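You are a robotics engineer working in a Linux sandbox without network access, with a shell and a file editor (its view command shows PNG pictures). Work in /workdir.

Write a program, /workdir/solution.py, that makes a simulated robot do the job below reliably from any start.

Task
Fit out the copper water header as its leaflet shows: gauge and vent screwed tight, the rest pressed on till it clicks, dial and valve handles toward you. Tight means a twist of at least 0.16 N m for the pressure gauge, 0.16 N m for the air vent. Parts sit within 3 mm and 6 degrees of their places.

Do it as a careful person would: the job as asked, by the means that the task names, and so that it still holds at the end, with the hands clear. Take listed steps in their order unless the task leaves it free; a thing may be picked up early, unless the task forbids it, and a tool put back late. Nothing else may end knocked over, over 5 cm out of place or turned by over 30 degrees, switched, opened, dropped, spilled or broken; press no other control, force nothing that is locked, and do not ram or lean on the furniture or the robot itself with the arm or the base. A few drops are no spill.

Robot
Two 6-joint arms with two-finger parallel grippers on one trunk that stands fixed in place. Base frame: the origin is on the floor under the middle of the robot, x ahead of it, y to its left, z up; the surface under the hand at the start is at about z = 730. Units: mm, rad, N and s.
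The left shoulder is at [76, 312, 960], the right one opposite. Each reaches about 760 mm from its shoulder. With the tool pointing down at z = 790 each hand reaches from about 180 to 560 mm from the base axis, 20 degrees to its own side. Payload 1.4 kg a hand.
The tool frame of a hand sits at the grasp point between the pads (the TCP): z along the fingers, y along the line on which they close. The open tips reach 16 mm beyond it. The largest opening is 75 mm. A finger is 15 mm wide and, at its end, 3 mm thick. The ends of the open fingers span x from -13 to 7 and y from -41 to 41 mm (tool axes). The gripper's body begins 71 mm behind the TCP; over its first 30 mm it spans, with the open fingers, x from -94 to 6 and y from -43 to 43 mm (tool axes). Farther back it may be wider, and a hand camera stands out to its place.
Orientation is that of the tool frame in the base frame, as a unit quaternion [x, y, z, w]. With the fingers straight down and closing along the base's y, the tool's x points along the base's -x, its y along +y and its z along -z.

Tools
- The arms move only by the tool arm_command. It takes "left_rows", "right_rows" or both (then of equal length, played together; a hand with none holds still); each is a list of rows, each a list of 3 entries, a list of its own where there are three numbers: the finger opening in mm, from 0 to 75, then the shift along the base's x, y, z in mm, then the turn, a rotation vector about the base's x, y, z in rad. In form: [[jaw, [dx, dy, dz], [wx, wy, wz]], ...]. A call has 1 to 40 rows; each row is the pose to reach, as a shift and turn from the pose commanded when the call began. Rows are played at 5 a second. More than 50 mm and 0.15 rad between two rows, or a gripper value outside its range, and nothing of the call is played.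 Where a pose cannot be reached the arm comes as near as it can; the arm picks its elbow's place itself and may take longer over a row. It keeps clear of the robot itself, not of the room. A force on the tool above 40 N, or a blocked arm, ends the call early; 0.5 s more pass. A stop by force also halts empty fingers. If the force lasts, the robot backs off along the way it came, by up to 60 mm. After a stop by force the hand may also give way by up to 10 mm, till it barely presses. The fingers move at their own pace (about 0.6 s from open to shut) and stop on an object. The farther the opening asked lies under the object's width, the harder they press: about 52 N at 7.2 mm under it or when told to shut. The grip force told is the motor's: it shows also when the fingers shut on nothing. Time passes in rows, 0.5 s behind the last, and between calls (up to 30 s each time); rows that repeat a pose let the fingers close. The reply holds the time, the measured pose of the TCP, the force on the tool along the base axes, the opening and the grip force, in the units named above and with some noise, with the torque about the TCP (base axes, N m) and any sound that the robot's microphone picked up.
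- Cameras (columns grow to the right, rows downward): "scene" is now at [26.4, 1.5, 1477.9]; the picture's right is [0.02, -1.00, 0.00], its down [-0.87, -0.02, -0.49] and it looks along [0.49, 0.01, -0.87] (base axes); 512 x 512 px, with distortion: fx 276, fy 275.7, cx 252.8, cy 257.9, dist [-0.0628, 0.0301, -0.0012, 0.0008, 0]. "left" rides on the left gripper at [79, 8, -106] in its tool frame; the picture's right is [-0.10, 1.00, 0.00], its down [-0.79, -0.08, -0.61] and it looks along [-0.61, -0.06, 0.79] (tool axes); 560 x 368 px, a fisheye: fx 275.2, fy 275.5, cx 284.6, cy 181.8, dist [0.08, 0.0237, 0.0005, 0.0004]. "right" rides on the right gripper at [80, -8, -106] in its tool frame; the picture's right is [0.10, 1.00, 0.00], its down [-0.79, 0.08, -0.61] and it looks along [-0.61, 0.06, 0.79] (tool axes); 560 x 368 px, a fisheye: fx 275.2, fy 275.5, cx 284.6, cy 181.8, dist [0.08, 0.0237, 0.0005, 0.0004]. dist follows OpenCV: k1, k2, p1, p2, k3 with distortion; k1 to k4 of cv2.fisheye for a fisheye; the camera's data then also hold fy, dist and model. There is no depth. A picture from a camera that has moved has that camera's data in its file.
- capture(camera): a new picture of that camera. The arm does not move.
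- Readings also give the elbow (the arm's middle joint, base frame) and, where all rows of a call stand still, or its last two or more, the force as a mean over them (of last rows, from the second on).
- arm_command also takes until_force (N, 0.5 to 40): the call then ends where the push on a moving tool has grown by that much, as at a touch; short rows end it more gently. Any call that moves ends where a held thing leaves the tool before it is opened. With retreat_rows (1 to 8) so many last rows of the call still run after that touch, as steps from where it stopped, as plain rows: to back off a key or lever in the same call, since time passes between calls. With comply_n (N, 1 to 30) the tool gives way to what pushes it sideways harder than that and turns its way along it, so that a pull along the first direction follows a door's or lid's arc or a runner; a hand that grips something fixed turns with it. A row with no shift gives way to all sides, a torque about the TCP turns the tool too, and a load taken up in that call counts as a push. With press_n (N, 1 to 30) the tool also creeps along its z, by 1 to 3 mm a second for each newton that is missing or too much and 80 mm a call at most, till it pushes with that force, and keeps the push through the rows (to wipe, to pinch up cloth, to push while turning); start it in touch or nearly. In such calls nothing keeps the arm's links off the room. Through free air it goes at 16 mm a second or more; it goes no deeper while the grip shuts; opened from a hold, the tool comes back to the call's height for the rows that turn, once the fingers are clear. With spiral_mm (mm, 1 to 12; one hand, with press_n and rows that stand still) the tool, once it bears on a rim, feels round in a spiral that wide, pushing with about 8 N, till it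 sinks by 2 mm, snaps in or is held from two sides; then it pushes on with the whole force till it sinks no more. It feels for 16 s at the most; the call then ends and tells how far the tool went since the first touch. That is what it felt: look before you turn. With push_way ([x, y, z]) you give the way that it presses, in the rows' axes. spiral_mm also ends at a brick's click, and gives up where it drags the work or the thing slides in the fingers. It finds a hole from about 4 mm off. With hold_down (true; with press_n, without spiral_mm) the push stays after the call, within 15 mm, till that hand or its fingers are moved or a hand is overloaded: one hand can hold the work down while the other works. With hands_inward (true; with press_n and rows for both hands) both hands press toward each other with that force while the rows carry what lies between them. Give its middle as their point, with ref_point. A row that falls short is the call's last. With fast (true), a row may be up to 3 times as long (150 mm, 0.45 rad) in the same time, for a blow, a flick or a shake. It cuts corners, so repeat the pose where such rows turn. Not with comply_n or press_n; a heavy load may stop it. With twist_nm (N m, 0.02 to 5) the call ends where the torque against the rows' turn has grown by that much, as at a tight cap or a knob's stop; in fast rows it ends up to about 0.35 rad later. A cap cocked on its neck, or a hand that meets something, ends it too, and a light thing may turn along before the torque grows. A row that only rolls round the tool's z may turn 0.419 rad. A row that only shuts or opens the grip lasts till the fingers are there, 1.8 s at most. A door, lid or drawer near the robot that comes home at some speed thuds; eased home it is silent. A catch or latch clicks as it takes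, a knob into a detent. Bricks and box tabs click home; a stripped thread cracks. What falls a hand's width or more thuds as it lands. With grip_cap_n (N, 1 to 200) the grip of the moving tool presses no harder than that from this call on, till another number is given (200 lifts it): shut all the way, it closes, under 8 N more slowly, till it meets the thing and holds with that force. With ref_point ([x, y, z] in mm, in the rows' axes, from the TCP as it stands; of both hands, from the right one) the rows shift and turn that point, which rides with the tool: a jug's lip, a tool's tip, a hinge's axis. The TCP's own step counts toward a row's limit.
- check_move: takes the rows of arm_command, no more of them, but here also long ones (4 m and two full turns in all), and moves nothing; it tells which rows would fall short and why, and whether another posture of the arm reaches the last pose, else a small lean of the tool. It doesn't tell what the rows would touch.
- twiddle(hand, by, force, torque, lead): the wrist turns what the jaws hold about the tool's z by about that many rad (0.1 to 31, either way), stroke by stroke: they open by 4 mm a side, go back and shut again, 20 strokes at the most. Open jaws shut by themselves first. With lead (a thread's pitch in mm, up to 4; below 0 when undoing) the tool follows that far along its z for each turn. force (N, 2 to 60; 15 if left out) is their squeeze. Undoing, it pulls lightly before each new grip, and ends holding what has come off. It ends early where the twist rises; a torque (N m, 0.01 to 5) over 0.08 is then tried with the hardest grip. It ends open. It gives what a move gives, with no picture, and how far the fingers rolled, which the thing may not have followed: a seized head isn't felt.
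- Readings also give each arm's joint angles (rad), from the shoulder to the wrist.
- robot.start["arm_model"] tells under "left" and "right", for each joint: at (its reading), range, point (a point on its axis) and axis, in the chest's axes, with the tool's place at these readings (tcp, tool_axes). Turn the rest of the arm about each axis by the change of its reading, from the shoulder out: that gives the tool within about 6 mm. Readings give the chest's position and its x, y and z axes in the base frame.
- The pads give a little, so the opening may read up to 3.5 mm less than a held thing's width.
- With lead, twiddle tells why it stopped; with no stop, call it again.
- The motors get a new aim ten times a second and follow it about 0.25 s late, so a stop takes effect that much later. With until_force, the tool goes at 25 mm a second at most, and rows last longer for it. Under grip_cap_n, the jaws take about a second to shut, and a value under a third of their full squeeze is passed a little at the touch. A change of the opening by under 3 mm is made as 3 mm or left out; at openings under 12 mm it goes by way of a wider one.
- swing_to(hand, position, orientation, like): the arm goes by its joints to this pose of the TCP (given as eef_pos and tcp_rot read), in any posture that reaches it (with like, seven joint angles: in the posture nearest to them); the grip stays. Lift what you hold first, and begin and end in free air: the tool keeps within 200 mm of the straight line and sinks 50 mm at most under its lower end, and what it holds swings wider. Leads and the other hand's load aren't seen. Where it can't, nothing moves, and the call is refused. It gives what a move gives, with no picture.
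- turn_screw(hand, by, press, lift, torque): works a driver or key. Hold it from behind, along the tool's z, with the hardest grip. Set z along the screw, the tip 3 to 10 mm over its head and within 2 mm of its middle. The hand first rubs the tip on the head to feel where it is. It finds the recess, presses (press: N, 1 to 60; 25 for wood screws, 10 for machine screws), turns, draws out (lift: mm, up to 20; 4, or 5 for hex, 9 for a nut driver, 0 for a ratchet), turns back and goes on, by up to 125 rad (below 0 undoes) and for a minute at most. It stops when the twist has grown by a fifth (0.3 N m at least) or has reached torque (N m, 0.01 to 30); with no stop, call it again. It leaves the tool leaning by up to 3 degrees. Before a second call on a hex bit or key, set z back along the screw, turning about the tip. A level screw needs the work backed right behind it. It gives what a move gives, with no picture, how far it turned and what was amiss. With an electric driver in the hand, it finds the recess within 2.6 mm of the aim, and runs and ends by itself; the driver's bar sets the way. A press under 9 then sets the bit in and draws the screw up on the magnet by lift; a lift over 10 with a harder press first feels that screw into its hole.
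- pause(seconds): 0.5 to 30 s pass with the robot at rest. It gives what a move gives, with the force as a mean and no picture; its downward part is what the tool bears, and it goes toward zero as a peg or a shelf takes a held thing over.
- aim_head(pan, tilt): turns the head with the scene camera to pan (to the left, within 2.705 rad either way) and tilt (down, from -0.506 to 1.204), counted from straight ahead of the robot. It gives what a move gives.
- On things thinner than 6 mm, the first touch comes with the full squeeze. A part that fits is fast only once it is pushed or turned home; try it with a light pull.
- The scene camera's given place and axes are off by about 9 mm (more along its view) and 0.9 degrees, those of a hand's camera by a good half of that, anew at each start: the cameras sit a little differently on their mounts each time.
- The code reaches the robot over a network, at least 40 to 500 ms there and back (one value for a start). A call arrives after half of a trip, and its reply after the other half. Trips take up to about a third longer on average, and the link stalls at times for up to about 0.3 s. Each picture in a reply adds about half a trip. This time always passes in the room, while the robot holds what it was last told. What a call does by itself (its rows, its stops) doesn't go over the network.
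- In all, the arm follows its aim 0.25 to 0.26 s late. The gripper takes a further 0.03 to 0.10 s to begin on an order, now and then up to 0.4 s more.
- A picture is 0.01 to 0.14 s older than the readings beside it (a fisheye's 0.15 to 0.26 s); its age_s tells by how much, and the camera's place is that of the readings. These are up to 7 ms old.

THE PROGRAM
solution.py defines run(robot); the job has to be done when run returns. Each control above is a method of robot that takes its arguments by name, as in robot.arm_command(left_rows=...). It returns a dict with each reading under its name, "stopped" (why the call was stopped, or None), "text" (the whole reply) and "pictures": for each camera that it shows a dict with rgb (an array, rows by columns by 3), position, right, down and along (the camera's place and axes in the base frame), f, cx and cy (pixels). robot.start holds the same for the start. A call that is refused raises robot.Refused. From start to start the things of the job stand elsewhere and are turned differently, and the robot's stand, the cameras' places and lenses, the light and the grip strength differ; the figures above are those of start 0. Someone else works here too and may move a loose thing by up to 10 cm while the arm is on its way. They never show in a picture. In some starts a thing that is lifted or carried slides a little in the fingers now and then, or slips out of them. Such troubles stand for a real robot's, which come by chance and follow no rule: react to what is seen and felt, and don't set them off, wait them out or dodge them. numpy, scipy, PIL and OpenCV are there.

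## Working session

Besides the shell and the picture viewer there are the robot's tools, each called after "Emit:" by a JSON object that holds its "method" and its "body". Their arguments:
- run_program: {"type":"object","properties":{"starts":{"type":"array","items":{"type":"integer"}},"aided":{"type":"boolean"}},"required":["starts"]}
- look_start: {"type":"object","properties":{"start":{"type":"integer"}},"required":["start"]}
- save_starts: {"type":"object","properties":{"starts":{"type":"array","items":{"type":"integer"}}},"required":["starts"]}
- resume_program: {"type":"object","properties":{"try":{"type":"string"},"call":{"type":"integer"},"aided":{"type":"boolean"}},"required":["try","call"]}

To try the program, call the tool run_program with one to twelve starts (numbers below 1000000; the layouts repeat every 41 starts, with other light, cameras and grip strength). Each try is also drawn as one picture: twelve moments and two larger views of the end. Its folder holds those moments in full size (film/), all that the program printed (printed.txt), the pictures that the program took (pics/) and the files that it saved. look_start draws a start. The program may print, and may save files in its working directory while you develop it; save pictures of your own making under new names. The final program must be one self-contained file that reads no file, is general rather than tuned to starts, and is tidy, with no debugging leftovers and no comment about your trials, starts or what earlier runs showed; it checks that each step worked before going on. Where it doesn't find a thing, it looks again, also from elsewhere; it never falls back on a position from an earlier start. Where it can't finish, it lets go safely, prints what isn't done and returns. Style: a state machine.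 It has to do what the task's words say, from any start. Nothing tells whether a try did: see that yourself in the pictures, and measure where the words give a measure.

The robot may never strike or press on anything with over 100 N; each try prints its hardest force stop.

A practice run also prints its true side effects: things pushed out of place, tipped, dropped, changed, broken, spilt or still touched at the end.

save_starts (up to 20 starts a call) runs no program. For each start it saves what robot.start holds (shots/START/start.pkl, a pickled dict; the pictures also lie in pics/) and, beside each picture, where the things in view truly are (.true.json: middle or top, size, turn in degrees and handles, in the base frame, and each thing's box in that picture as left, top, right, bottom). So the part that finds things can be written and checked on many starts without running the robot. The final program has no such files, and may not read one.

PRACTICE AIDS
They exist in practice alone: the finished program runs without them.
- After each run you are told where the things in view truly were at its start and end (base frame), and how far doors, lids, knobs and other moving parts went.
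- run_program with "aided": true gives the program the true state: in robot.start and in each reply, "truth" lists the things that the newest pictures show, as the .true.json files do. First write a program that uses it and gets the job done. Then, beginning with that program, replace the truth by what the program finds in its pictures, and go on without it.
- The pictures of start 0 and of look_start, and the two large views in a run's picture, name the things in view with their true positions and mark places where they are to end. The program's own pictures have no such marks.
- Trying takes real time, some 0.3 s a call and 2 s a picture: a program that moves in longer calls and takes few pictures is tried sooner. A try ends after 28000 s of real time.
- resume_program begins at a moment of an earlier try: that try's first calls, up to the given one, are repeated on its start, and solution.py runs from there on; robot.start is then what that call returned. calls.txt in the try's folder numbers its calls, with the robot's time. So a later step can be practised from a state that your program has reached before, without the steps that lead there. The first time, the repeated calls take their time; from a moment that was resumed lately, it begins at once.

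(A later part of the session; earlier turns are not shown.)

```bash
cd /workdir; tail -3 tr_m1.txt; tail -3 lab2d.txt; df -h . | tail -1; (while pgrep -f "lab2.py 045" >/dev/null; do sleep 3; done; ./py lab2.py $(cd runs; ls -d 046_* 047_*) > lab2e.txt 2>&1) > /dev/null 2>&1 & sleep 1; cat src/k_job*
```

```text
14369 0.99 0.1693 0.0908 [25 198 75 66 116 113 92 43 28 63 40 0 0 48]
14471 end 0.0908 [27 199 70 67 116 114 89 44 28 64 41 0 0 49] rms [0.17 0.14 0.14 0.14 0.12 0.13 0.12 0.13 0.12 0.1  0.12 0.1  0.07 0.12
 0.07 0.11 0.12 0.05]
045_start146 287 of 335 bad 0 285s
045_start148 222 of 256 bad 0 246s
045_start149 181 of 213 bad 0 283s
/dev/vda        252G   12G   70G  15% /
# --------------------------------------------------------------------------
# The job: a state machine.  Each state's method does one step, checks it and names the next state.
# --------------------------------------------------------------------------

State = Enum("State", "ORIENT SURVEY CHOOSE SEEK PICK CARRY PUT_DOWN SET_ON PRESS PUSH_HOME SCREW UNSCREW CHECK "
                      "INSPECT RECOVER LAY_DOWN FINISH DONE")

MOST_EFFORTS, MOST_SEARCHES, MOST_GOES, MOST_TROUBLES = 24, 3, 5, 60
THREAD, THREAD_LEAD = 8 * np.pi, 1.5 / (2 * np.pi)  # rad from a thread's start to its end, and mm for each
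TIGHT = 0.4  # N m over the free thread's torque: well above the 0.16 asked for, as the reading holds some friction.
# The aims at a socket and at a stub, in mm away from the camera and across; the wrist yields outward under a load.
SOCKET_PECKS = [[0, 0], [1.5, 0], [-1.5, 0], [0, 1.5], [0, -1.5], [3, 0], [-3, 0]]
STUB_PECKS = [[-1, 0], [-2.8, 0], [-1, 2], [-1, -2], [1, 0], [-4.5, 0], [3, 0]]


class Wrench:
    """The hand that turns a threaded part from above, stroke by stroke: in (sense -1) or out (sense 1)."""

    def __init__(self, world, part, sense):
        self.jaw, height = (70, 57) if part.kind.name == "gauge" else (46, 52)
        self.part, self.sense, self.centre = part, sense, apply(world.place(part), height * EZ)
        ranges = {s: stroke_range(hand.arm, world.room(part), self.centre, self.jaw) for s, hand in world.hands.items()}
        side = min(ranges, key=ranges.get)
        cost, self.lean, *ends = ranges[side]
        if not np.isfinite(cost):
            raise Trouble("no arm can turn the %s" % part.name)
        self.hand, (self.first, self.last) = world.take(side), ends[::-sense]
        self.at = self.start()

    @property
    def scope(self):
        """The angle that is left of this stroke."""
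        return self.sense * (self.last - self.at)

    def start(self):
        """The azimuth at which a stroke begins; the gauge can only be taken by its faces or across its rim."""
        wait = (self.sense * (heading(self.part.pose[:3, 0]) - self.first) + DEG) % (np.pi / 2) - DEG
        return self.first + self.sense * wait * (not self.part.kind.round)

    def tools(self, azimuths, dip=0.0):
        rise = np.clip(THREAD - self.part.turned, 0, THREAD) * THREAD_LEAD
        return turning_tool(self.centre + (rise - dip) * EZ, azimuths, self.lean)

    def sweep(self, to, dip=0.0, torque=None):
        azimuths = np.linspace(self.at, to, 2 + int(abs(to - self.at) / 0.12))[1:]
        return self.hand.stroke(self.tools(azimuths, dip), torque)

    def grip(self):
        self.hand.grip(0)
        if self.hand.width < 15:
            raise Trouble("the fingers didn't get the %s" % self.part.name)

    def turn(self, angle, dip=0.0, torque=None):
        """Turns the part by an angle, aiming dip below it; tells whether it did before the torque had grown so much."""
        part, before = self.part, self.hand.tool
        whole = self.sweep(self.at + self.sense * angle, dip, torque)
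        angle = self.sense * angle if whole else rotvec_of(self.hand.tool @ inv(before))[2]
        self.at, part.turned = self.at + angle, part.turned - angle
        part.pose = nudge(angle * THREAD_LEAD * EZ, angle * EZ, self.centre) @ part.pose
        return whole

    def go_back(self):
        """Opens the fingers and brings them to the start of the next stroke."""
        self.hand.relax()
        self.hand.grip(self.jaw)
        self.sweep(self.start())
        self.at = self.start()
        self.hand.settle(self.tools(self.at), 1.3)
        self.part.spread = spread_of(0.3, [0.3 * DEG, 0.3 * DEG, 4 * DEG])


class Job:
    def __init__(self, robot):
        self.world = Workplace(robot)
        self.part = self.route = self.goal = self.plan = None
        self.width, self.plain = 0.0, False
        self.troubles = self.fumbles = self.inspections = 0

    @property
    def hand(self):
        return self.world.hand

    def open_parts(self):
        """The parts that are still to be fitted and haven't been given up."""
        def hopeful(p):
            return p.efforts < MOST_EFFORTS and (p.pose is not None or p.searches < MOST_SEARCHES)

        return [p for p in self.world.parts
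                if not p.fitted and hopeful(p) and (p.base is None or hopeful(p.base) or p.base.seated and p.base.fast)]

    # ---- seeing what there is

    def orient(self):
        """Parks the arms and finds the header with the head's camera."""
        world = self.world
        world.take(None)
        ahead = world.robot.start["head pan, tilt"][0]
        for tilt, pan in zip(*grid([0.95, 0.75], ahead + np.array([0, 0.6, -0.6, 1.2, -1.2]))):
            view = world.head_view(pan, float(tilt))
            header = world.spot_header(view)
            if header and abs(heading(header.centre) - pan) > 0.2:
                view = world.head_view(heading(header.centre))
                header = world.spot_header(view)
            if header:
                world.anchor(header, view)
                return State.SURVEY
        print("The header was not found.")
        return State.FINISH

    def survey(self):
        """Looks the bench over and finds the parts, those that are easiest to tell first."""
        world = self.world
        views = world.sweep()
        world.fit_leaflet(views, (20, 12, 7, 4, 2))
        for part in sorted(world.parts, key=lambda p: ["valve", "gauge", "vent", "cap", "pipe"].index(p.kind.name)):
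            if part.pose is None:
                world.find(part, views)
        return State.CHOOSE

    def seek(self):
        """Looks for a lost part: from two sides where it was last, then all over the bench."""
        world, part, views = self.world, self.part, []
        part.searches += 1
        for _ in range(2 if part.last is not None else 0):
            upright = world.at_home(part, part.last - part.shape.centre[2] * EZ)
            views += world.look_at(part.last if upright else np.append(part.last[:2], BENCH_Z + 15), [v.eye for v in views])
        if not (views and world.find(part, views, part.last)):
            views += world.sweep([v.eye for v in views] + [world.header.centre + 300 * EZ] * (part.searches > 1))
            for lost in world.parts:
                if lost.pose is None:
                    world.find(lost, views)
        if part.pose is not None:
            part.searches, part.efforts = 0, part.efforts + 1
        return State.CHOOSE

    # ---- planning

    def picks(self, part, room, play=PLAY, skew=0.0):
        """For each arm, the cost and the tool's pose of each grasp of a part where it lies."""
        kind, costs, tools = part.kind, {}, {}
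        lift = 45 if kind.name == "pipe" else 30
        for side, hand in self.world.hands.items():
            cost, tool = (a[0] for a in kind_costs(hand.arm, room, kind, part.pose[None], slice(None), lift, play, skew))
            for shunned_side, T in part.shunned:
                apart = np.linalg.norm(tool[:, :3, 3] - T[:3, 3], axis=1) + 40 * np.linalg.norm(rotvec_of(inv(T) @ tool), axis=1)
                cost = cost + (shunned_side == side) * 5 * np.exp(-(apart / 14) ** 2)
            costs[side], tools[side] = cost, tool
        return costs, tools

    def plan_for(self, part, errand=False, limit=np.inf):
        """Tells whether there is a way to bring a part on, and if so makes it the plan."""
        world = self.world
        room, arms = world.room(part), {side: hand.arm for side, hand in world.hands.items()}
        place = part.pose if part.seated else world.place(part)
        route = Route(arms, room, part.kind, place, world.spots(room)[:0 if part.seated else None], errand)
        best = limit
        for play, skew in [(PLAY, 0)] + SHIFTS[:1 if part.seated else None]:
            costs, tools = self.picks(part, world.room() if skew else room, play, skew)
            cost, side, k = route.first(costs)
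            if cost < best:
                best, self.part, self.route = cost, part, route
                self.width, self.plain = part.kind.widths[k], part.kind.plain[k] and not skew
                self.plan = side, tools[side][k], jaw_for(self.width, play), skew
            if best < min(limit, 12):
                break
        return best < limit

    def endangered(self, other, part):
        """Whether another part would be hard to get at once this one stands on the header."""
        world = self.world
        if np.linalg.norm((other.centre - world.place(part)[:3, 3])[:2]) > 220 or other.kind.name == "pipe":
            return False
        later = min(c.min() for c in self.picks(other, world.room(other, [Thing(part.shape, world.place(part))]))[0].values())
        return later > 3.5 and later > 1 + min(c.min() for c in self.picks(other, world.room(other))[0].values())

    def choose(self):
        """Takes up the leaflet's next step; parts that are in its way, or that it would shut in, are moved first."""
        parts = self.open_parts()
        if not parts:
            return State.INSPECT
        for self.part in parts:
            if self.part.pose is None:
                return State.SEEK
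        due = sorted((p for p in parts if p.step == parts[0].step), key=lambda p: not p.seated)
        part = self.part = due[0]
        if part.goes >= MOST_GOES and not part.captive:
            part.unseat()
        if part.seated:
            if part.kind.threaded:
                spoilt = part.fast and (self.world.twist(part) > 0 or part.goes > 1)
                return State.UNSCREW if spoilt else State.SCREW
            if (part.fast or part.goes % 2 == 0) and self.plan_for(part):
                return State.PICK
            part.efforts += 5 * part.fast
            return State.CHOOSE if part.fast else State.PUSH_HOME
        loose = [p for p in parts if not p.seated]
        for limit, part in [(limit, part) for limit in (14, np.inf) for part in due]:
            if self.plan_for(part, limit=limit):
                for other in loose:
                    if other is not part and self.endangered(other, part) and self.plan_for(other, True):
                        break
                return State.PICK
        ends = np.array([due[0].centre, self.world.place(due[0])[:3, 3]])
        near = {p: np.linalg.norm((ends - p.centre)[:, :2], axis=1).min() for p in loose if p is not due[0]}
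        for other in sorted(near, key=near.get):
            if near[other] < 130 and other.kind.name != "pipe" and self.plan_for(other, True):
                return State.PICK
        due[0].efforts += 4
        due[0].lose()
        return State.CHOOSE

    # ---- taking and leaving

    def follow(self, goal):
        """Looks at the part again, and gives the pose that the tool should take now instead of goal."""
        part, before = self.part, self.part.pose
        self.world.look(self.hand, part)
        if part.pose is None or (np.abs(part.miss(before, part.pose)) > np.repeat([12, 20 * DEG], 3)).any():
            raise Trouble("the %s isn't where it was" % part.name)
        return part.motion(before, part.pose) @ goal

    def come_round(self, goal, jaw):
        """Brings the open fingers round the part, guided by their camera; gives the tool's pose there."""
        world, hand, part = self.world, self.hand, self.part
        way = hand.way_out(world.room(), goal, jaw)
        hand.travel(world.room(), pose(way) @ goal, jaw)
        part.spread = part.spread + (not part.seated) * spread_of([2, 2, 0.7], 2 * DEG)
        for share, tolerance in ((0.35, 3), (0, 1.2)):
            goal = self.follow(goal)
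            if not np.isfinite(tool_costs(hand.arm, world.room(part), goal[None], jaw, 10, 2.5)[0]):
                raise Trouble("the fingers have no room round the %s" % part.name)
            hand.settle(pose(share * way) @ goal, tolerance)
        return goal

    def let_go(self, jaw=None):
        """Opens the fingers, draws them off the part and looks at how it stands."""
        world, hand, part = self.world, self.hand, self.part
        hand.grip(jaw or jaw_for(hand.width + 1))
        hand.part, part.spread = None, spread_of([1.5, 1.5, 1], 3 * DEG)
        hand.glide(pose(hand.way_out(world.room(), hand.tool, hand.jaw)) @ hand.tool)
        world.look(hand, part)
        if part.pose is None:
            raise Trouble("the %s isn't where it was left" % part.name)
        world.seat(part)

    def pick(self):
        """Takes hold of the part as planned, and lifts it unless it stands on its place."""
        side, goal, jaw, skew = self.plan
        hand = self.world.take(side)
        part, self.fumbles = self.part, 0
        part.efforts += 1
        part.shunned.append((side, goal))
        goal = self.come_round(goal, jaw)
        hand.grip(0)
        if not -4.5 < hand.width - self.width < 2.5:
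            raise Trouble("the fingers didn't get the %s" % part.name)
        hand.part, hand.clicked = part, False
        hand.grasp = hand.taken = inv(part.pose) @ skewed(goal, -skew, part.pose) @ pose(apply(inv(goal), hand.tool[:3, 3]) * [1, 0, 1])
        if part.seated:
            return State.PRESS
        hand.glide(raised(hand.tool, 45 if part.kind.name == "pipe" else 30), 8)
        self.world.look(hand)
        part.shunned.pop()
        return State.CARRY

    def carry(self):
        """Carries the part over its place, or over a rest on the bench from which it can be taken anew."""
        world, hand, part = self.world, self.hand, self.part
        trusted = self.plain and (hand.sure > 0.4 or part.efforts > 6)
        self.goal, final = self.route.goal(hand.side, hand.grasp, jaw_for(self.width), trusted)
        if self.goal is None:
            return State.LAY_DOWN
        hand.travel(world.room(), raised(self.goal, part.kind.entry + 22 if final else 28) @ hand.grasp)
        self.watch_load()
        return State.SET_ON if final else State.PUT_DOWN

    def watch_load(self):
        """Looks at the held part, which has to sit in the fingers much as it was thought to."""
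        grasp = self.hand.grasp
        self.world.look(self.hand)
        if np.linalg.norm(rotvec_of(inv(grasp) @ self.hand.grasp)) > 8 * DEG:
            raise Trouble("the %s sits otherwise in the fingers" % self.part.name)

    def steer(self, goal, tolerance):
        """Moves the held part to a pose, as far as the readings tell."""
        hand = self.hand
        hand.settle(self.part.motion(hand.held, goal) @ hand.tool, tolerance, 8)

    def put_down(self):
        """Sets the part down on the bench."""
        hand, part = self.hand, self.part
        self.steer(raised(self.goal, 5), 2.5)
        hand.sink(0.5 - part.miss(hand.held, self.goal)[2], 8)
        hand.sink(14, 2.4, TOUCH / 2)
        part.lay(raised(hand.held, part.miss(hand.held, self.goal)[2]), spread_of(2, 3 * DEG))
        if hand.force[2] > TOUCH:
            hand.relax()
        self.let_go()
        return State.CHOOSE

    # ---- fitting

    def bring(self, goal, tolerance):
        """Steers the held part to a pose till a picture shows it there."""
        for _ in range(5):
            self.steer(goal, tolerance)
            self.watch_load()
            miss = self.part.miss(self.part.pose, goal)
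            if np.linalg.norm(miss[:2]) < tolerance and abs(miss[2]) < 2 and np.linalg.norm(miss[3:]) < 1.5 * DEG:
                return
        if np.linalg.norm(miss[:3]) > 3 or np.linalg.norm(miss[3:]) > 3 * DEG:
            raise Trouble("the %s couldn't be steered to its place" % self.part.name)

    def height(self):
        """How far the held part is above its place, by the readings."""
        return self.hand.held[2, 3] + FLEX * self.hand.force[2] - self.world.place(self.part)[2, 3]

    def slide_on(self):
        """Lowers a part that is to be pressed on; tells whether it got past the rim before it met resistance."""
        entry = self.part.kind.entry
        binds = 8 if self.part.kind.name == "valve" else 1
        self.hand.sink(entry + 20, 3.8, TOUCH)
        return self.height() < (entry + binds) / 2

    def start_thread(self):
        """Lowers a threaded part and rubs it round on its socket; tells whether a picture shows it in there."""
        hand, part = self.hand, self.part
        hand.sink(10, 3.5, BUMP)
        hand.dither(2.0)
        self.world.look(hand, strained=True)
        miss = part.miss(part.pose, self.goal)
        inside = -miss[2] < part.kind.entry - 2.2 and np.linalg.norm(miss[:2]) < 3 and np.linalg.norm(miss[3:]) < 5 * DEG
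        return inside and (hand.sure > 0.5 or part.efforts > 6)

    def set_on(self):
        """Lowers the part onto its stub or into its socket; where it meets the rim, it tries a little to the side."""
        world, hand, part = self.world, self.hand, self.part
        threaded, above = part.kind.threaded, raised(self.goal, part.kind.entry + 4)
        away = spin(EZ, heading(self.goal[:3, 3] - apply(hand.tool, CAMERA)))
        for peck in SOCKET_PECKS if threaded else STUB_PECKS:
            self.bring(pose(apply(away, [*peck, 0])) @ above, 0.75 if threaded else 1.2)
            if self.start_thread() if threaded else self.slide_on():
                break
            hand.relax()
            hand.glide(raised(hand.tool, max(part.kind.entry + 6 - self.height(), 5)), 4)
            self.watch_load()
        else:
            raise Trouble("the %s didn't go in" % part.name)
        part.seated = True
        if not threaded:
            return State.PRESS
        hand.relax()
        part.pose = raised(self.goal, THREAD * THREAD_LEAD)
        self.let_go()
        return State.CHOOSE

    def straighten(self):
        """Sets the held part upright, with its handle to the front: clicked on, it still has some play."""
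        world, hand, part = self.world, self.hand, self.part
        pivot, height = world.place(part.base or part)[:3, 3], 1.5 * part.kind.middle[2]
        lever = world.place(part)[2, 3] + height - pivot[2]
        for _ in range(5):
            world.look(hand, strained=True)
            sway, twist = world.sway(part, height), world.twist(part)
            if np.linalg.norm(sway) < 1 and abs(twist) < 1.5 * DEG:
                break
            swing = np.clip(np.cross(EZ, sway) / lever, -1.5 * DEG, 1.5 * DEG)
            hand.push(np.array([0, 0, 0, *swing[:2], np.clip(twist, -0.3, 0.3)]), pivot)

    def press(self):
        """Presses the held part on till it clicks."""
        world, hand, part = self.world, self.hand, self.part
        place = world.place(part)
        if not part.fast:
            part.goes += 1
            part.fast = hand.press(place[:3, 3], self.height() + 12)
        if part.fast and part.kind.name != "cap":
            self.straighten()
        part.pose = raised(place, 0 if part.fast else max(self.height(), 1)) @ spin(EZ, -world.twist(part))
        self.let_go()
        return State.CHECK

    def push_home(self):
        """Presses a part home from above with the shut fingertips, where a grip on it wouldn't hold."""
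        world, part = self.world, self.part
        part.efforts, part.goes = part.efforts + 1, part.goes + 1
        tools = pushing_tools(apply(part.pose, 2 * part.kind.middle))
        costs = {side: tool_costs(hand.arm, world.room(part), tools, 0) + 3 * np.abs(tools[:, 2, 0] + 0.3)
                 for side, hand in world.hands.items()}
        side = min(costs, key=lambda s: costs[s].min())
        if not np.isfinite(costs[side].min()):
            raise Trouble("no arm can push on the %s" % part.name)
        hand, goal = world.take(side), tools[costs[side].argmin()]
        hand.travel(world.room(), raised(goal, 28), 0)
        for rise in (10, 5):
            goal = self.follow(goal)
            hand.settle(raised(goal, rise), 1)
        hand.clicked = False
        hand.sink(15, 3, TOUCH)
        part.fast = hand.press(part.pose[:3, 3], part.pose[2, 3] - world.place(part)[2, 3] + 16)
        if part.fast:
            part.pose = raised(part.pose, world.place(part)[2, 3] - part.pose[2, 3])
        hand.glide(raised(goal, 25), 6)
        part.spread = spread_of([1.5, 1.5, 1], 2 * DEG)
        world.look(hand)
        return State.CHECK

    def check(self):
        """Judges the part that was just fitted; a valve's handle is seen best from the front."""
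        world, part = self.world, self.part
        if part.fast and part.kind.name == "valve":
            part.spread = spread_of(0.7, [DEG, DEG, 5 * DEG])
            world.look_at(part.centre, distance=190.0, frontal=True)
        lax = part.kind.threaded or part.efforts > 10
        self.judge(part, *((5 * DEG, 2.6) if lax else (3 * DEG, 1.9)))
        return State.CHOOSE

    def judge(self, part, most_twist, most_sway):
        """Counts a part as fitted if it is fast on its place and faces the right way; a pipe has to stand straight."""
        twist = self.world.twist(part)
        sway = np.linalg.norm(self.world.sway(part, part.kind.middle[2])) if part.base else 0
        part.fitted = part.seated and part.fast and abs(twist) < most_twist and sway < most_sway
        if part.fitted:
            part.pose = self.world.place(part) @ spin(EZ, -twist)
        elif part.fast:
            part.efforts += 3

    def screw(self):
        """Turns a threaded part down till it is tight; at first it bears on it, so that the thread takes at once."""
        part = self.part
        part.efforts += 1
        wrench, free, most = Wrench(self.world, part, -1), [], max(THREAD, part.turned) + 2 * np.pi
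        self.come_round(wrench.tools(wrench.at), wrench.jaw)
        while not self.tighten(wrench, free):
            if part.turned > most:
                raise Trouble("the %s doesn't get tight" % part.name)
            wrench.go_back()
            self.follow(wrench.tools(wrench.at))
        self.hand.relax()
        part.fast, part.goes = True, part.goes + 1
        part.pose = self.world.place(part) @ spin(EZ, -self.world.twist(part))
        self.let_go(wrench.jaw)
        return State.CHECK

    def tighten(self, wrench, free):
        """One stroke, in small steps near the thread's end; free gathers the free thread's torques."""
        hand, part = self.hand, self.part
        dip, loaded, careful = 0 if part.captive else 4.5, 0.0, False
        wrench.grip()
        if dip:
            wrench.turn(0, dip)
        while wrench.scope > DEG:
            easy = THREAD - 50 * DEG - part.turned
            careful = careful or easy < 3 * DEG
            step = min(wrench.scope, 2.5 * DEG if careful else easy)
            whole = wrench.turn(step, dip, None if careful else 0.5)
            if whole and not careful:
                free.append(hand.moment[2])
            torque = hand.moment[2] - (np.median(free) if free else 0.1)
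            loaded = (loaded + step) * (careful and torque > TIGHT / 2)
            if careful and (torque > TIGHT or loaded > 20 * DEG):
                return True
            careful = careful or not whole
        return False

    def unscrew(self):
        """Undoes a part whose thread ends with the dial the wrong way, so that it can be set in anew."""
        part = self.part
        part.efforts += 1
        wrench = Wrench(self.world, part, 1)
        self.come_round(wrench.tools(wrench.at), wrench.jaw)
        while True:
            wrench.grip()
            wrench.turn(min(wrench.scope, part.turned + 30 * DEG))
            if part.turned < -25 * DEG:
                break
            wrench.go_back()
            self.follow(wrench.tools(wrench.at))
        self.hand.relax()
        part.unseat()
        self.let_go(wrench.jaw)
        return State.CHOOSE

    # ---- the end, and what goes wrong

    def inspect(self):
        """Looks the header over; a part that is missing or faces the wrong way is taken up again."""
        world, views = self.world, []
        self.inspections += 1
        for y in (110, -110):
            views += world.look_at(apply(world.header.pose, [0, y, 90]), distance=260.0, frontal=True)
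        views = [view for view in views if view.sure > 0.4]
        for part in world.parts:
            if part.fitted and views:
                part.spread = spread_of([1.2, 1.2, 0.5] if part.base else 0.5, [DEG, DEG, 2.5 * DEG])
                refine(views, world.scene(), [part], (4, 3, 2))
                share, area = np.array([view.agreement(world.scene(), part) for view in views]).T
                self.judge(part, 5.5 * DEG, 2.4)
                if area.sum() > 400 and share @ area < 0.3 * area.sum():
                    part.lose()
        return State.CHOOSE if self.open_parts() and self.inspections < 3 else State.FINISH

    def recover(self):
        """After a trouble: takes the strain off; a loose part in the hand is carried on, anything else let go."""
        world, hand = self.world, self.hand
        hand.relax()
        if hand.part and not hand.part.seated:
            self.fumbles += 1
            self.plain = self.plain and self.fumbles < 2
            if self.fumbles > 3:
                return State.LAY_DOWN
            if world.room().clearance(hand.arm, hand.q, hand.width, hand.load) < 12:
                hand.glide(raised(hand.tool, 20), 6)
            world.look(hand)
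            return State.CARRY
        if hand.part or hand.jaw == 0 and hand.width > 6:
            hand.part = None
            hand.grip(jaw_for(hand.width))
        if world.room().clearance(hand.arm, hand.q, hand.width) < 12:
            hand.glide(pose(hand.way_out(world.room(), hand.tool, hand.width)) @ hand.tool, 8)
        return State.CHOOSE if self.part else State.SURVEY if world.header else State.ORIENT

    def lay_down(self):
        """Lowers a part that can't be brought anywhere till it touches something, and lets it go there."""
        hand, part = self.hand, self.part
        part.efforts += 2
        try:
            hand.sink(hand.headroom(self.world.room()), 4, TOUCH)
            hand.relax()
        finally:
            part.pose, hand.part = hand.held, None
        self.let_go()
        return State.CHOOSE

    def finish(self):
        """Lets go, parks the arms and tells what isn't done."""
        world = self.world
        try:
            if self.hand.part and not self.hand.part.seated:
                self.lay_down()
            self.recover()
            world.take(None)
        except (Trouble, world.robot.Refused) as trouble:
            print("The arms are not parked: %s." % trouble)
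        left = [part.name for part in world.parts if not part.fitted]
        print("Not done: %s." % ", ".join(left) if left else "The header is fitted out.")
        return State.DONE

    def step(self, state):
        try:
            return getattr(self, state.name.lower())()
        except (Trouble, self.world.robot.Refused) as trouble:
            print("%s: %s." % (state.name, trouble))
            self.troubles += 1
            return State.RECOVER if self.troubles < MOST_TROUBLES else State.FINISH


def run(robot):
    job, state = Job(robot), State.ORIENT
    while state is not State.DONE:
        state = job.step(state)
```

```bash
cd /workdir; cat src/j_workplace*
```

```text
# --------------------------------------------------------------------------
# The workplace: what is known of it, and the looks that keep this up to date.
# --------------------------------------------------------------------------

VALVES = {"orange": (ORANGE, -75), "white": (WHITE, -25), "blue": (BLUE, 75), "red": (RED, 125)}
RACK_HOLES = pose([[x, 285, 6] for x in (-95, -45, 5, 55)])
FIRM = spread_of(0.01, 1e-4)


class Part(Thing):
    """A part of the kit: the materials that give it away, its step on the leaflet and its place on the header.

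    It has no pose while it isn't known where it is.  It is seated once it stands on its place, fast once it has
    clicked or is tight, and fitted once it also faces the right way."""

    def __init__(self, name, shape, keys, step, y, z, base=None):
        super().__init__(shape, None)
        self.name, self.kind, self.keys, self.step, self.base = name, kind_of(name.split()[-1]), keys, step, base
        self.place, self.last = pose([0, y, z]) @ spin(EZ, np.pi), None
        self.seated = self.fast = self.fitted = False
        self.efforts = self.searches = self.goes = 0  # Goes are those at making it fast, since it was seated.
        self.turned, self.collar, self.shunned = 0.0, 0.0, []

    @property
    def captive(self):
        return self.fast or self.turned > 0

    def lay(self, T, spread):
        """Takes this pose; if it is near one of the part's rests, the part is taken to lie just so on the bench."""
        if self.kind.name == "pipe" and T[2, 2] < -0.5:
            T = T @ self.kind.reversal
        middle = apply(T, self.kind.middle)
        for rest in self.kind.rests:
            up = rest[2, :3]
            if self.kind.round:
                up = np.append(unit(T[2, :2]) * np.hypot(*up[:2]), up[2])
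            rise = BENCH_Z + apply(rest, self.kind.middle)[2] - middle[2]
            if angle_between(up, T[2, :3]) < 5 * DEG and abs(rise) < 2.5:
                T = nudge(rise * EZ, np.cross(T[:3, :3] @ up, EZ), middle) @ T
                spread = np.linalg.inv(np.linalg.inv(spread) + np.diag(np.array([0, 0, 2, 60, 60, 0]) ** 2))
        self.pose, self.spread = T, spread

    def lose(self):
        self.last = self.last if self.pose is None else self.centre
        self.pose, self.seated, self.fitted, self.collar = None, False, False, 0.0

    def unseat(self):
        self.seated, self.fast, self.turned, self.goes = False, False, 0.0, 0

    def motion(self, start, end):
        """The motion from one of its poses to another; a round part's spin about its axis is left out."""
        if not self.kind.round:
            return end @ inv(start)
        middle = apply(start, self.kind.middle)
        swing = unit(np.cross(start[:3, 2], end[:3, 2])) * angle_between(start[:3, 2], end[:3, 2])
        return nudge(apply(end, self.kind.middle) - middle, swing, middle)

    def miss(self, T, goal):
        """The [shift of its lower end, turn] that brings the part from T to a goal."""
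        return difference(self.motion(T, goal) @ T, T, T[:3, 3])


def kit():
    """The parts in the order of the leaflet's steps."""
    valves = [Part(c + " valve", valve_shape(key), [key], 3, y, 60) for c, (key, y) in VALVES.items()]
    pipes = [Part(c + " pipe", pipe_shape(key), [key], 4, y, 102, valve)
             for (c, (key, y)), valve in zip(VALVES.items(), valves)]
    return [Part("pressure gauge", gauge_shape(), [BLACK, DIAL], 1, 190, 55),
            Part("air vent", vent_shape(), [BRASS], 1, -190, 55),
            Part("outer stop cap", cap_shape(), [BRASS], 2, -125, 60),
            Part("inner stop cap", cap_shape(), [BRASS], 2, 25, 60)] + valves + pipes


class Workplace:
    """The header is the anchor: once found it stays put, and the arms' errors take up the rest."""

    def __init__(self, robot):
        self.robot = robot
        self.hands = {side: Hand(robot, side) for side in SIGN}
        self.parts, self.fixed = kit(), [Thing(PLATE, np.eye(4))]
        self.header = self.leaflet = None
        self.hand = self.hands["left"]  # The one that moved last.

    def place(self, part):
        return self.header.pose @ part.place

    def twist(self, part):
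        """How far a part has yet to turn about the upright to face as it should."""
        return 0.0 if part.kind.round else wrap(heading(self.place(part)[:3, 0]) - heading(part.pose[:3, 0]))

    def sway(self, part, height):
        """The level shift that brings a part's axis, at this height above its foot, over its place."""
        return (self.place(part)[:3, 3] - apply(part.pose, height * EZ)) * [1, 1, 0]

    def seat(self, part):
        """Notes whether a part stands on its place.

        A thread ends whole turns from where it began, so a dial has to face the right way from the start."""
        x, y, z = part.pose[:3, 3] - self.place(part)[:3, 3]
        part.seated = np.hypot(x, y) < 6 and -5 < z < part.kind.entry - 2 and part.pose[2, 2] > np.cos(8 * DEG)
        if part.kind.threaded and not part.captive and abs(self.twist(part)) > 3.5 * DEG:
            part.seated = False
        if not part.seated:
            part.unseat()

    def scene(self, without=None):
        held = [hand.part for hand in self.hands.values()]
        return self.fixed + [p for p in self.parts if p.pose is not None and p is not without and p not in held]

    def room(self, without=None, more=()):
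        if self.header is None:
            return Room(self.fixed)
        return Room([*self.scene(without)[1:], Thing(OTHER_KIT, self.header.pose), *more], self.header.pose)

    def take(self, side):
        """Parks the arms, all but the one on this side, and gives the hand to work with."""
        for hand in sorted(self.hands.values(), key=lambda h: h.q[0]):
            if hand.side != side and np.abs(hand.q - PARKED).max() > 0.1:
                self.hand = hand
                hand.travel(self.room(), PARKED)
        self.hand = self.hands.get(side, self.hand)
        return self.hand

    def spots(self, room, count=5):
        """Free places on the bench before the header that the arms reach well."""
        x, y = grid(np.arange(-165, -70, 15), np.arange(-260, 241, 20))
        points = apply(self.header.pose, np.stack([x, y, 0 * x + 15], 1))
        free = room.gaps(points, 45.0)
        strain = np.stack([np.abs(np.linalg.norm((points - shoulder(s))[:, :2], axis=1) - 400) for s in SIGN], 1)
        costs = strain.min(1) + 0.4 * strain.max(1) - 4 * free + 1.5 * np.maximum(-120 - x, 0)
        costs, spots = np.where(free > 0, costs, np.inf), []
        while len(spots) < count and np.isfinite(costs.min()):
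            spots.append(points[costs.argmin()] - 15 * EZ)
            costs[np.linalg.norm(points - points[costs.argmin()], axis=1) < 75] = np.inf
        return np.reshape(spots, (-1, 3))

    # ---- the fixed things

    def head_view(self, pan, tilt=0.95):
        self.robot.aim_head(pan=float(pan), tilt=tilt)
        picture = self.robot.capture(camera="scene")["pictures"]["scene"]
        return View(picture, stated_pose(picture), spread_of(6, 0.6 * DEG))

    def spot_header(self, view):
        """The header as a head picture shows it, or None."""
        copper = (view.shares[..., COPPER] > 128).astype(np.uint8)
        count, blobs = cv2.connectedComponents(cv2.dilate(copper, np.ones((7, 7))))
        sizes = np.bincount(blobs[copper > 0], minlength=count)
        for blob in [b for b in np.argsort(-sizes)[:3] if sizes[b] > 150]:
            points = view.on_level(np.argwhere((blobs == blob) & (copper > 0))[:, ::-1], BENCH_Z + 45)[:, :2]
            middle = points.mean(0)
            across = np.linalg.eigh(np.cov(points.T))[1][:, 0]
            T = pose([*middle, BENCH_Z]) @ spin(EZ, heading(across * np.sign(across @ middle)))
            T = search(lambda poses, k: view.match(HEADER, poses, 7, 8 / (k + 1)), T, T[:3, 3],
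                       spread_of([10, 30, 0.01], [1e-4, 1e-4, 2 * DEG], T))[0]
            header = Thing(HEADER, T, spread_of([20, 20, 0.01], [1e-4, 1e-4, 3 * DEG]))
            refine([view], [header], [header, view], (3, 2, 2))
            share, area = view.agreement([header], header)
            if share > 0.6 and area > 9000:
                return header
        return None

    def anchor(self, header, view):
        """Settles the header and its surroundings; the leaflet stands somewhere behind it."""
        header.spread = FIRM
        x, y, yaw = grid(np.arange(100, 300, 15), np.arange(-280, 260, 15), np.arange(-20, 21, 5) * DEG)
        poses = header.pose @ pose(np.stack([x, y, 0 * x], 1)) @ spin(EZ, yaw)
        self.header, self.leaflet = header, Thing(LEAFLET, poses[view.match(LEAFLET, poses, 24, 10).argmax()])
        self.fixed += [header, Thing(TIMBER, header.pose), self.leaflet]
        self.fit_leaflet([view], (8, 5, 3, 2))

    def fit_leaflet(self, views, reaches):
        self.leaflet.spread = spread_of([12, 12, 0.01], [1e-4, 1e-4, 4 * DEG])
        refine(views, self.scene(), [self.leaflet], reaches)
        self.leaflet.spread = None

    # ---- looks with a hand's camera

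    def look(self, hand, target=None, strained=False):
        """Takes a picture and corrects the arm, the held part and the loose parts in sight by it.

        A strained arm bends, so nothing is learnt about it then."""
        view, scene = hand.view(), self.scene()
        view.spread = view.spread + strained * spread_of(3, 0.8 * DEG)
        sighted = [p for p in scene if p in self.parts and view.lens.inside(view.pixels(p.centre), -30)]
        sighted.sort(key=lambda p: (p is not target, np.linalg.norm(p.centre - view.eye)))
        loose = [p for p in sighted if not p.fitted][:4]
        expected = [thing.pose for thing in [view] + loose]

        def score(poses, k):
            return sum(view.match(t.shape, expected[0] @ inv(poses) @ t.pose, 8, 9 / (k + 1))
                       for t in [self.header, *sighted])

        for wide in (np.trace(view.spread[3:, 3:]) > (1.2 * DEG) ** 2, True):
            for thing, T in zip([view] + loose, expected):
                thing.pose = T
            if wide:
                view.expect([])
                view.pose = search(score, view.pose, view.centre, 1.5 * view.spread + spread_of(2, DEG), 200, 7, 8)[0]
            spreads = refine([view], scene, [view] + loose, (7, 4, 3, 2, 2), expected)
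            sure, length = np.array([support(view, scene, t) for t in [self.header] + sighted[:1]]).T
            view.sure = sure @ length / (length.sum() + 1)
            if wide or view.sure > 0.55:
                break
        if view.sure < 0.3:
            for thing, T in zip([view] + loose, expected):
                thing.pose = T
        else:
            for part, spread in zip(loose, spreads[1:]):
                part.spread = spread + spread_of(0.5, 0.5 * DEG)
            if not strained:
                hand.arm.learn(hand.q, view.pose @ inv(hand.mount), spreads[0])
        if hand.part:
            self.fit_load(hand, view, scene)
        part = hand.part or target
        if part and part.kind.name in ("valve", "cap") and not part.captive:
            self.tell_ends(part, hand, view)
        if view.sure > 0.4 or target:
            self.confirm([p for p in sighted if p is target or not p.seated], view, target)
        return view

    def fit_load(self, hand, view, scene):
        """Finds how the held part sits in the fingers; it may have slid along the pads or swung between them."""
        part, tool, view.riders = hand.part, view.pose @ inv(hand.mount), view.riders[:1]
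        lever = np.eye(6)
        lever[:3, 3:] = np.cross(apply(tool @ inv(hand.taken), part.shape.centre) - tool[:3, 3], np.eye(3))

        def fit(start, expected, slide, swing):
            own = spread_of(0.01, [1e-4, 1e-4, 3 * DEG], expected)
            load = Thing(part.shape, start, lever @ spread_of([slide, 0.4, slide], [DEG, swing, DEG], tool) @ lever.T + own)
            refine([view], scene + [load], [load], (4, 3, 2, 2), [expected])
            return support(view, scene + [load], load)[0], load.pose

        def cover(poses, k):
            """Counts pixels, not the part's area: else a pose farther off would always fit as well."""
            far = np.linalg.norm(apply(poses, part.shape.centre) - view.eye, axis=1)
            return view.match(part.shape, poses, 3.5, 4 / (k + 1)) * (140 / far) ** 2

        sure, T = fit(tool @ inv(hand.grasp), tool @ inv(hand.taken), 0.8, 1.5 * DEG)
        if sure < 0.6:
            view.expect(scene)
            wide = spread_of([5, 0.5, 5], [2 * DEG, 12 * DEG, 2 * DEG], tool) + spread_of(0.01, [1e-4, 1e-4, 8 * DEG], T)
            slid = search(cover, T, tool[:3, 3], wide, pull=3)[0]
            surer, slid = fit(slid, slid, 3, 6 * DEG)
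            if surer > max(sure + 0.2, 0.55) and cover(np.array([T, slid]), 4).argmax():
                sure, T, hand.taken = surer, slid, inv(slid) @ tool
        part.pose, hand.grasp, hand.sure = T, inv(T) @ tool, sure

    def tell_ends(self, part, hand, view):
        """Adds up the area that speaks for the part's black collar being at its foot; if not, its pose is reversed."""
        scene, reversal = self.scene(part), part.kind.reversal
        own, other = (np.prod(view.agreement(scene + [t], t)) for t in (part, Thing(part.shape, part.pose @ reversal)))
        part.collar = min(part.collar + (own - other) * (abs(own - other) > 25), 150)
        if part.collar < -40:
            part.pose, part.collar = part.pose @ reversal, -part.collar
            part.unseat()
            if hand.part:
                hand.grasp, hand.taken = reversal @ hand.grasp, reversal @ hand.taken

    def confirm(self, parts, view, target):
        """Parts that the picture doesn't show where they were are looked for nearby."""
        scene, gone = self.scene(), []
        for part in parts:
            share, area = view.agreement(scene, part)
            if part is target and not (part.captive or part.goes):
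                gone += [part] * bool(area > 250 and share + support(view, scene, part)[0] < 1.05)
            elif area > 400 and share < 0.25 and np.linalg.norm(part.centre - view.eye) < 400:
                gone.append(part)
        for part in gone:
            part.lose()
        for part in gone:
            self.find(part, [view], part.last, 130)

    def vantage(self, hand, room, target, distance, used, frontal):
        """The cost and the posture of the best look at a point, from above or from the front; used eyes are shunned."""
        arm, ahead = hand.arm, heading(target - shoulder(hand.side))
        azimuth, tilt, roll, aim, far = grid(ahead + np.arange(-3, 4) * 0.35, np.arange(-30, 41, 10) * DEG,
                                             [-1.2, -0.6, 0, 0.6, 1.2], np.array([16, 28]) * DEG, [0.85, 1, 1.25])
        T = tool_axes(azimuth, tilt, roll)
        ray = (T[:, :3, :3] @ np.stack([-np.sin(aim), 0 * aim, np.cos(aim)], 1)[..., None])[..., 0]
        eye = target - ray * (far * distance)[:, None]
        T[:, :3, 3] = eye - T[:, :3, :3] @ hand.mount[:3, 3]
        q, ok = arm.solve(T)
        cost = (2 + 6 * frontal) * angle_between(ray, frontal * self.header.pose[:3, 0] - EZ) ** 2
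        cost += 3 * np.abs(far - 1) + 0.5 * np.abs(roll) + 0.02 / np.abs(ok)
        cost += 0.3 * np.abs(azimuth - ahead) + 0.3 * np.abs(q - hand.q).max(1)
        cost += sum(3 * np.exp(-(angle_between(eye - target, e - target) / 0.4) ** 2) for e in used)
        k = np.flatnonzero((ok > 0.05) & (T[:, 2, 3] > BENCH_Z + 100))
        k = k[np.argsort(cost[k])[:300]]
        k = k[room.clearance(arm, q[k], OPEN) > 22] if len(k) else k
        for i in k[:30]:
            if cast(self.fixed, eye[i], ray[i:i + 1])[0][0] > far[i] * distance - 30:
                return cost[i], q[i]
        return np.inf, None

    def look_at(self, target, used=(), sides=tuple(SIGN), distance=290.0, frontal=False):
        """The views, one or none, of a point by whichever hand can look at it best."""
        room = self.room()
        options = {side: self.vantage(self.hands[side], room, target, distance, used, frontal) for side in sides}
        side = min(sides, key=lambda s: options[s][0] + frontal * (s != self.hand.side))
        if options[side][1] is None:
            return []
        hand = self.take(side)
        hand.travel(room, options[side][1], OPEN)
        return [self.look(hand)]

    def sweep(self, used=()):
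        """Views of the whole bench round the header."""
        views = []
        for side, sign in SIGN.items():
            for x, y in ((0, 60), (-140, 90), (-140, 270), (90, 270), (110, 90)):
                views += self.look_at(apply(self.header.pose, [x, sign * y, 15]), used, (side,) if x == 0 else tuple(SIGN))
        return views

    # ---- finding loose parts

    def homes(self, part):
        """Poses in which a part is held upright: on its place, if it was last seen there, and in the pipes' rack."""
        place, homes = self.place(part), []
        if part.last is not None and np.linalg.norm(part.last - apply(place, part.shape.centre)) < 30:
            rise, twist = grid(np.linspace(0, part.kind.entry / 2, 3), circle(1 if part.kind.round else 12))
            homes.append(pose(np.outer(rise, EZ)) @ place @ spin(EZ, twist))
        return homes + [self.header.pose @ RACK_HOLES] * (part.kind.name == "pipe")

    def at_home(self, part, feet):
        """Whether the part would be on its place or in the rack with its foot at these points."""
        homes = np.vstack([self.place(part)[None], *self.homes(part)])[:, :3, 3]
        return np.linalg.norm(feet[..., None, :] - homes, axis=-1).min(-1) < 6

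    def clues(self, part, views, near, radius):
        """The part's homes, and a few points near which the pictures show its materials."""
        x, y = np.arange(BENCH_LOW[0] - 12, 270, 6.0), np.arange(BENCH_LOW[1] - 12, 380, 6.0)
        found = []
        for height, trust in ((15, 1.0), (45, 0.8), (70, 0.6)):
            points = apply(self.header.pose, np.stack(grid(x, y, [height]), 1))
            total, weight = np.zeros(len(points)), 1.0
            for view in views:
                local = apply(inv(view.pose), points)
                votes = [view.votes(local, key, 7) for key in part.keys]
                _, seen, far = votes[0]
                closeness = np.minimum(300 / far, 1.5) * seen
                total, weight = total + closeness * sum(np.maximum(v[0] + 0.3, 0) for v in votes), weight + closeness
            total = total / weight * (near is None or np.linalg.norm((points - near)[:, :2], axis=1) < radius)
            peaks = total == cv2.dilate(total.reshape(len(x), len(y)), np.ones((7, 7))).ravel()
            found += [(total[i] * trust, points[i]) for i in np.flatnonzero(peaks & (total > 0.05))]
        clues = []
        for _, point in sorted(found, key=lambda f: -f[0]):
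            if all(np.linalg.norm((point - c)[:2]) > 30 for c in clues):
                clues.append(point)
        return [apply(poses, part.kind.middle).mean(0) for poses in self.homes(part)] + clues[:5]

    def guesses(self, part, clue, odd):
        """Groups of poses to try near a clue: the part's usual rests, or any odd way of lying."""
        shape, kind = part.shape, part.kind
        if odd:
            groups = np.split(pose(R=Rotation.random(480, 1).as_matrix()), 4)
        else:
            groups = [half for rest in kind.rests for half in np.array_split(kind.turned(rest, 20), 2) if len(half)]
        shifts = pose(np.stack(grid(*[np.arange(-2, 3) * (11 if odd else 9)] * 2, [0]), 1) + [*clue[:2], BENCH_Z])
        for i, T in enumerate(groups):
            lowest = apply(T, shape.surface(5)[0])[..., 2].min(1)
            rise = -lowest if i < 3 else np.maximum(14 - lowest, clue[2] - BENCH_Z - apply(T, shape.centre)[:, 2])
            T = pose(-apply(T, shape.centre) * [1, 1, 0] + np.outer(rise * odd, EZ)) @ T
            yield (shifts[:, None] @ T).reshape(-1, 4, 4)
        for poses in self.homes(part):
            if not odd and np.linalg.norm(apply(poses, kind.middle) - clue, axis=1).min() < 60:
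                yield poses

    def polish(self, part, views, room, T, spread):
        """The part fitted to the pictures from a first guess, and its score."""
        shape, scene = part.shape, self.scene(part)
        points = shape.surface(7)[0]

        def score(poses, k):
            p = apply(poses, points)
            gap = np.minimum(room.gaps(p, 0.0), p[..., 2] - BENCH_Z).min(1)
            gap = gap * ~self.at_home(part, poses[:, :3, 3])
            votes = sum(v.match(shape, poses, 5 if k < 3 else 3.5, 4 / (k + 1)) for v in views)
            return votes / len(views) - 25 * np.maximum(np.abs(gap - 0.5) - 2, 0)

        thing = Thing(shape, search(score, T, apply(T, shape.centre), spread, 70, 5, 2)[0], spread)
        thing.spread = refine(views, scene + [thing], [thing], (3, 2, 2))[0] + spread_of(1, 1.5 * DEG)
        return score(thing.pose[None], 6)[0], thing

    def find(self, part, views, near=None, radius=170.0):
        """Looks for a lost part in some pictures, anywhere or near a point, and tells whether it is there."""
        scene, room, options = self.scene(), self.room(), []
        flat, loose = spread_of([4, 4, 0.4], np.array([1, 1, 8]) * DEG), spread_of(4, 12 * DEG)
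        for view in views:
            view.expect(scene)
        for clue in self.clues(part, views, near, radius):
            seeing = [v for v in views if v.votes(apply(inv(v.pose), clue[None]), 0, 7)[1][0]
                      and v.lens.inside(v.pixels(clue), 15) and lookup(v.shares, v.pixels(clue), ROBOT) < 0.5]
            seeing = sorted(seeing, key=lambda v: np.linalg.norm(v.eye - clue))[:3]

            def best_of(groups, count):
                scores = [sum(v.match(part.shape, poses, 8, 4) for v in seeing) for poses in groups]
                ranked = sorted(zip(scores, groups), key=lambda pair: -pair[0].max())
                return [poses[s.argmax()] for s, poses in ranked[:count] if s.max() > 0]

            def quality(thing):
                edges = np.array([support(v, scene + [thing], thing) for v in seeing])
                faces = np.array([v.agreement(scene + [thing], thing) for v in seeing])
                return min(edges.prod(1).sum() / (edges[:, 1].sum() + 10), faces.prod(1).sum() / (faces[:, 1].sum() + 50))

            starts = best_of(list(self.guesses(part, clue, False)), 4) if seeing else []
            if not starts:
                continue
            value, thing = max((self.polish(part, seeing, room, T, flat) for T in starts), key=lambda fit: fit[0])
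            starts = [thing.pose]
            if quality(thing) < 0.8:
                starts += best_of(list(self.guesses(part, clue, True)), 3)
            fits = [self.polish(part, seeing, room, T, loose) for T in starts]
            value, thing = max(fits + [(1.04 * value, thing)], key=lambda fit: fit[0])
            options.append((quality(thing) + 0.15 * self.at_home(part, thing.pose[:3, 3]), thing))
            if options[-1][0] > 0.75:
                break
        for view in views:
            view.expect(None)
        best, thing = max(options, key=lambda option: option[0], default=(0, None))
        if best > 0.5:
            part.lay(thing.pose, thing.spread)
            self.seat(part)
        return part.pose is not None
```

```bash
cd /workdir; cat src/e_classifier*; echo ------; grep -n "def reference" -A22 amx.py; grep -n "def split" -A6 amx.py; grep -n "^LAYERS" -A3 amx.py; echo -----; cat exp.py; echo ----; cat build.py; wc -c src/*; ls data | sed 's/_[0-9]*.npy//' | sort | uniq -c | awk '{printf "%s:%s ",$2,$1}'
```

```text
# --------------------------------------------------------------------------
# A small U-Net tells each pixel's material.  Its weights stand at the end of this file.
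# --------------------------------------------------------------------------

# Each layer's window (2 halves the picture), its inputs and its outputs.
LAYERS = [(3, 3, 12), (2, 12, 24), (3, 24, 24), (2, 24, 32), (3, 32, 32), (2, 32, 32), (3, 32, 32), (2, 32, 32),
          (3, 32, 32), (3, 32, 32), (3, 32, 32), (3, 32, 24), (3, 24, 12), (3, 12, 16), (1, 16, MATERIALS)]


@lru_cache(None)
def network():
    data, layers = zlib.decompress(base64.b85decode("".join(WEIGHTS.split()))), []
    for window, inputs, outputs in LAYERS:
        scale, bias = np.frombuffer(data, np.float32, 2 * outputs).reshape(2, outputs)
        steps = np.frombuffer(data, np.int8, window * window * inputs * outputs, 8 * outputs)
        layers.append((steps.reshape(window, window, inputs, outputs) * scale, bias))
        data = data[8 * outputs + len(steps):]
    return layers


def features(rgb):
    r, g, b = np.moveaxis(np.log(rgb.astype(np.float32) + 10), -1, 0)
    return np.stack([(r + g + b) / 2 - 7, 3 * (r - g) - 0.5, 2 * (g - b) - 0.5], -1)


def material_shares(rgb):
    """For each pixel, the share (0 to 255) that each material has in it."""
    layers = iter(network())

    def layer(x, floor=0.0):
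        weights, bias = next(layers)
        n, (h, w) = len(weights), x.shape[:2]
        x, stride = np.pad(x, ((n // 3,), (n // 3,), (0,))), 2 if n == 2 else 1
        taps = (x[i:i + h:stride, j:j + w:stride] @ weights[i, j] for i in range(n) for j in range(n))
        return np.maximum(sum(taps) + bias, floor)

    def doubled(x):
        return x.repeat(2, 0).repeat(2, 1)

    h, w = rgb.shape[:2]
    levels = [layer(features(np.pad(rgb, ((8, 8 + -h % 16), (8, 8 + -w % 16), (0, 0)), "edge")))]
    for _ in range(4):
        levels.append(layer(layer(levels[-1])))
    x = layer(levels.pop())
    for skipped in levels[::-1]:
        x = layer(doubled(x) + skipped)
    x = layer(x, -np.inf)[8:8 + h, 8:8 + w]
    x = np.exp(x - x.max(-1, keepdims=True))
    return (255 * x / x.sum(-1, keepdims=True) + 0.5).astype(np.uint8)
------
164:def reference(v,x,keep=None):
165-    def s2d(x): h,w,c=x.shape;return x.reshape(h//2,2,w//2,2,c).swapaxes(1,2).reshape(h//2,w//2,4*c)
166-    def d2s(x): h,w,c=x.shape;return x.reshape(h,w,2,2,c//4).swapaxes(1,2).reshape(2*h,2*w,c//4)
167-    skips=[]
168-    for i,((n,a,b),(W,B)) in enumerate(zip(LAYERS,split(v))):
169-        if a>x.shape[2]: x=s2d(x);skips.append(x)
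170-        h,w=x.shape[:2];p=np.pad(x,((n//2,),(n//2,),(0,)));col=np.concatenate([p[k//n:k//n+h,k%n:k%n+w] for k in range(n*n)],2).reshape(h*w,-1)
171-        if keep is not None: keep(i,col)
172-        x=(col@W.reshape(-1,b)+B).reshape(h,w,b)
173-        if i==len(LAYERS)-1: return d2s(x)
174-        x=d2s(np.maximum(x+skips.pop(),0)) if b>=128 else np.maximum(x,0)
175-def init(rng):
176-    v=np.zeros(NP,f32)
177-    for i,(W,b) in enumerate(split(v)): W[:]=rng.normal(size=W.shape)*np.sqrt((.5 if W.shape[2]>=128 or i==len(LAYERS)-1 else 2)/W.shape[0]/W.shape[1]);b[:]=.02
178-    return v
179-if __name__=='__main__':
180-    import time
181-    rng=np.random.default_rng(0);v=init(rng);SET=np.vstack([np.eye(11),rng.random((5,11))<.5]);C=192;N=Net(C,SET);N.load(v);print(NP)
182-    x=unbf(bf(rng.normal(size=(C,C,3))));l=rng.integers(16,size=(C,C,2));w=rng.random((C,C,2)).astype(f32)*(rng.random((C,C,1))<.01)
183-    N.put(bf(x));N.sets[:]=(l*64).reshape(N.sets.shape);N.wts[:]=w.reshape(N.wts.shape);N.forward();z=reference(v,x);print(np.abs(N.logits()-z).max(),z.std())
184-    def loss(v):
185-        z=reference(v,x.astype(float));p=np.exp(z);p/=p.sum(-1,keepdims=True);return -(w*np.log((p[:,:,None]*SET[l]).sum(-1))).sum()
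186-    print(loss(v),-(N.wts*np.log(N.prob)).sum());N.backward();g=N.gradient()
6:def split(v):
7-    out=[];o=0
8-    for n,a,b in LAYERS: k=n*n*a*b;out.append((v[o:o+k].reshape(n*n,a,b),v[o+k:o+k+b]));o+=k+b
9-    return out
10-def bf(x): return ((np.ascontiguousarray(x,f32).view(np.uint32)+0x8000)>>16).astype(u16)
11-def unbf(x): return (x.astype(np.uint32)<<16).view(f32)
12-KEEP=[]
4:LAYERS=[(3,12,32),(3,32,32),(1,128,64),(3,64,64),(1,256,64),(3,64,64),(1,256,64),(3,64,64),(3,64,64),(1,64,256),(3,64,64),(3,64,64),(1,64,256),(3,64,64),(1,64,128),(3,32,32),(3,32,64),(1,64,44)]
5-NP=sum(n*n*a*b+b for n,a,b in LAYERS)
6-def split(v):
7-    out=[];o=0
-----
import sys;sys.path.insert(0,'/workdir')
import train,pickle;train.export(pickle.load(open(sys.argv[1],'rb')))
----
"""build.py final | build.py dev FILE [RUN CALL]"""
import glob,sys
src='\n\n'.join(open(f).read() for f in sorted(glob.glob('/workdir/src/*.py')))
if sys.argv[1]=='dev':
    src+=open('/workdir/rec.py').read()+'\nRESUME=%r\n'%((sys.argv[3],int(sys.argv[4])) if len(sys.argv)>3 else None,)+open(sys.argv[2]).read()
open('/workdir/solution.py','w').write(src);compile(src,'s','exec');print(len(src.splitlines()),'lines')
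  3600 src/a_geom.py
  9624 src/b_shapes.py
  3123 src/c_things.py
  2124 src/d_camera.py
  2208 src/e_classifier.py
 11745 src/f_fitting.py
 13951 src/g_kinematics.py
 15264 src/h_grasps.py
 10516 src/i_hands.py
 23435 src/j_workplace.py
 27169 src/k_job.py
 77883 src/z_weights.py
200642 total
007_start0:63 007_start1:63 011_start3:37 014_start10:36 014_start14:37 014_start18:34 014_start23:31 014_start26:37 014_start31:36 014_start32:36 014_start38:23 014_start4:37 014_start8:37 034_start30:165 035_start0:271 035_start1:177 035_start10:180 035_start21:181 035_start23:81 035_start26:182 035_start29:222 035_start3:218 038_start0:178 039_start45:213 039_start51:164 039_start59:161 039_start62:174 039_start64:222 039_start70:160 039_start81:192 039_start83:169 045_start125:175 045_start126:196 045_start129:194 045_start137:240 045_start138:203 045_start143:257 045_start146:287 045_start148:222 045_start149:181 045_start154:179 045_start155:22 index.pkl:1 
```

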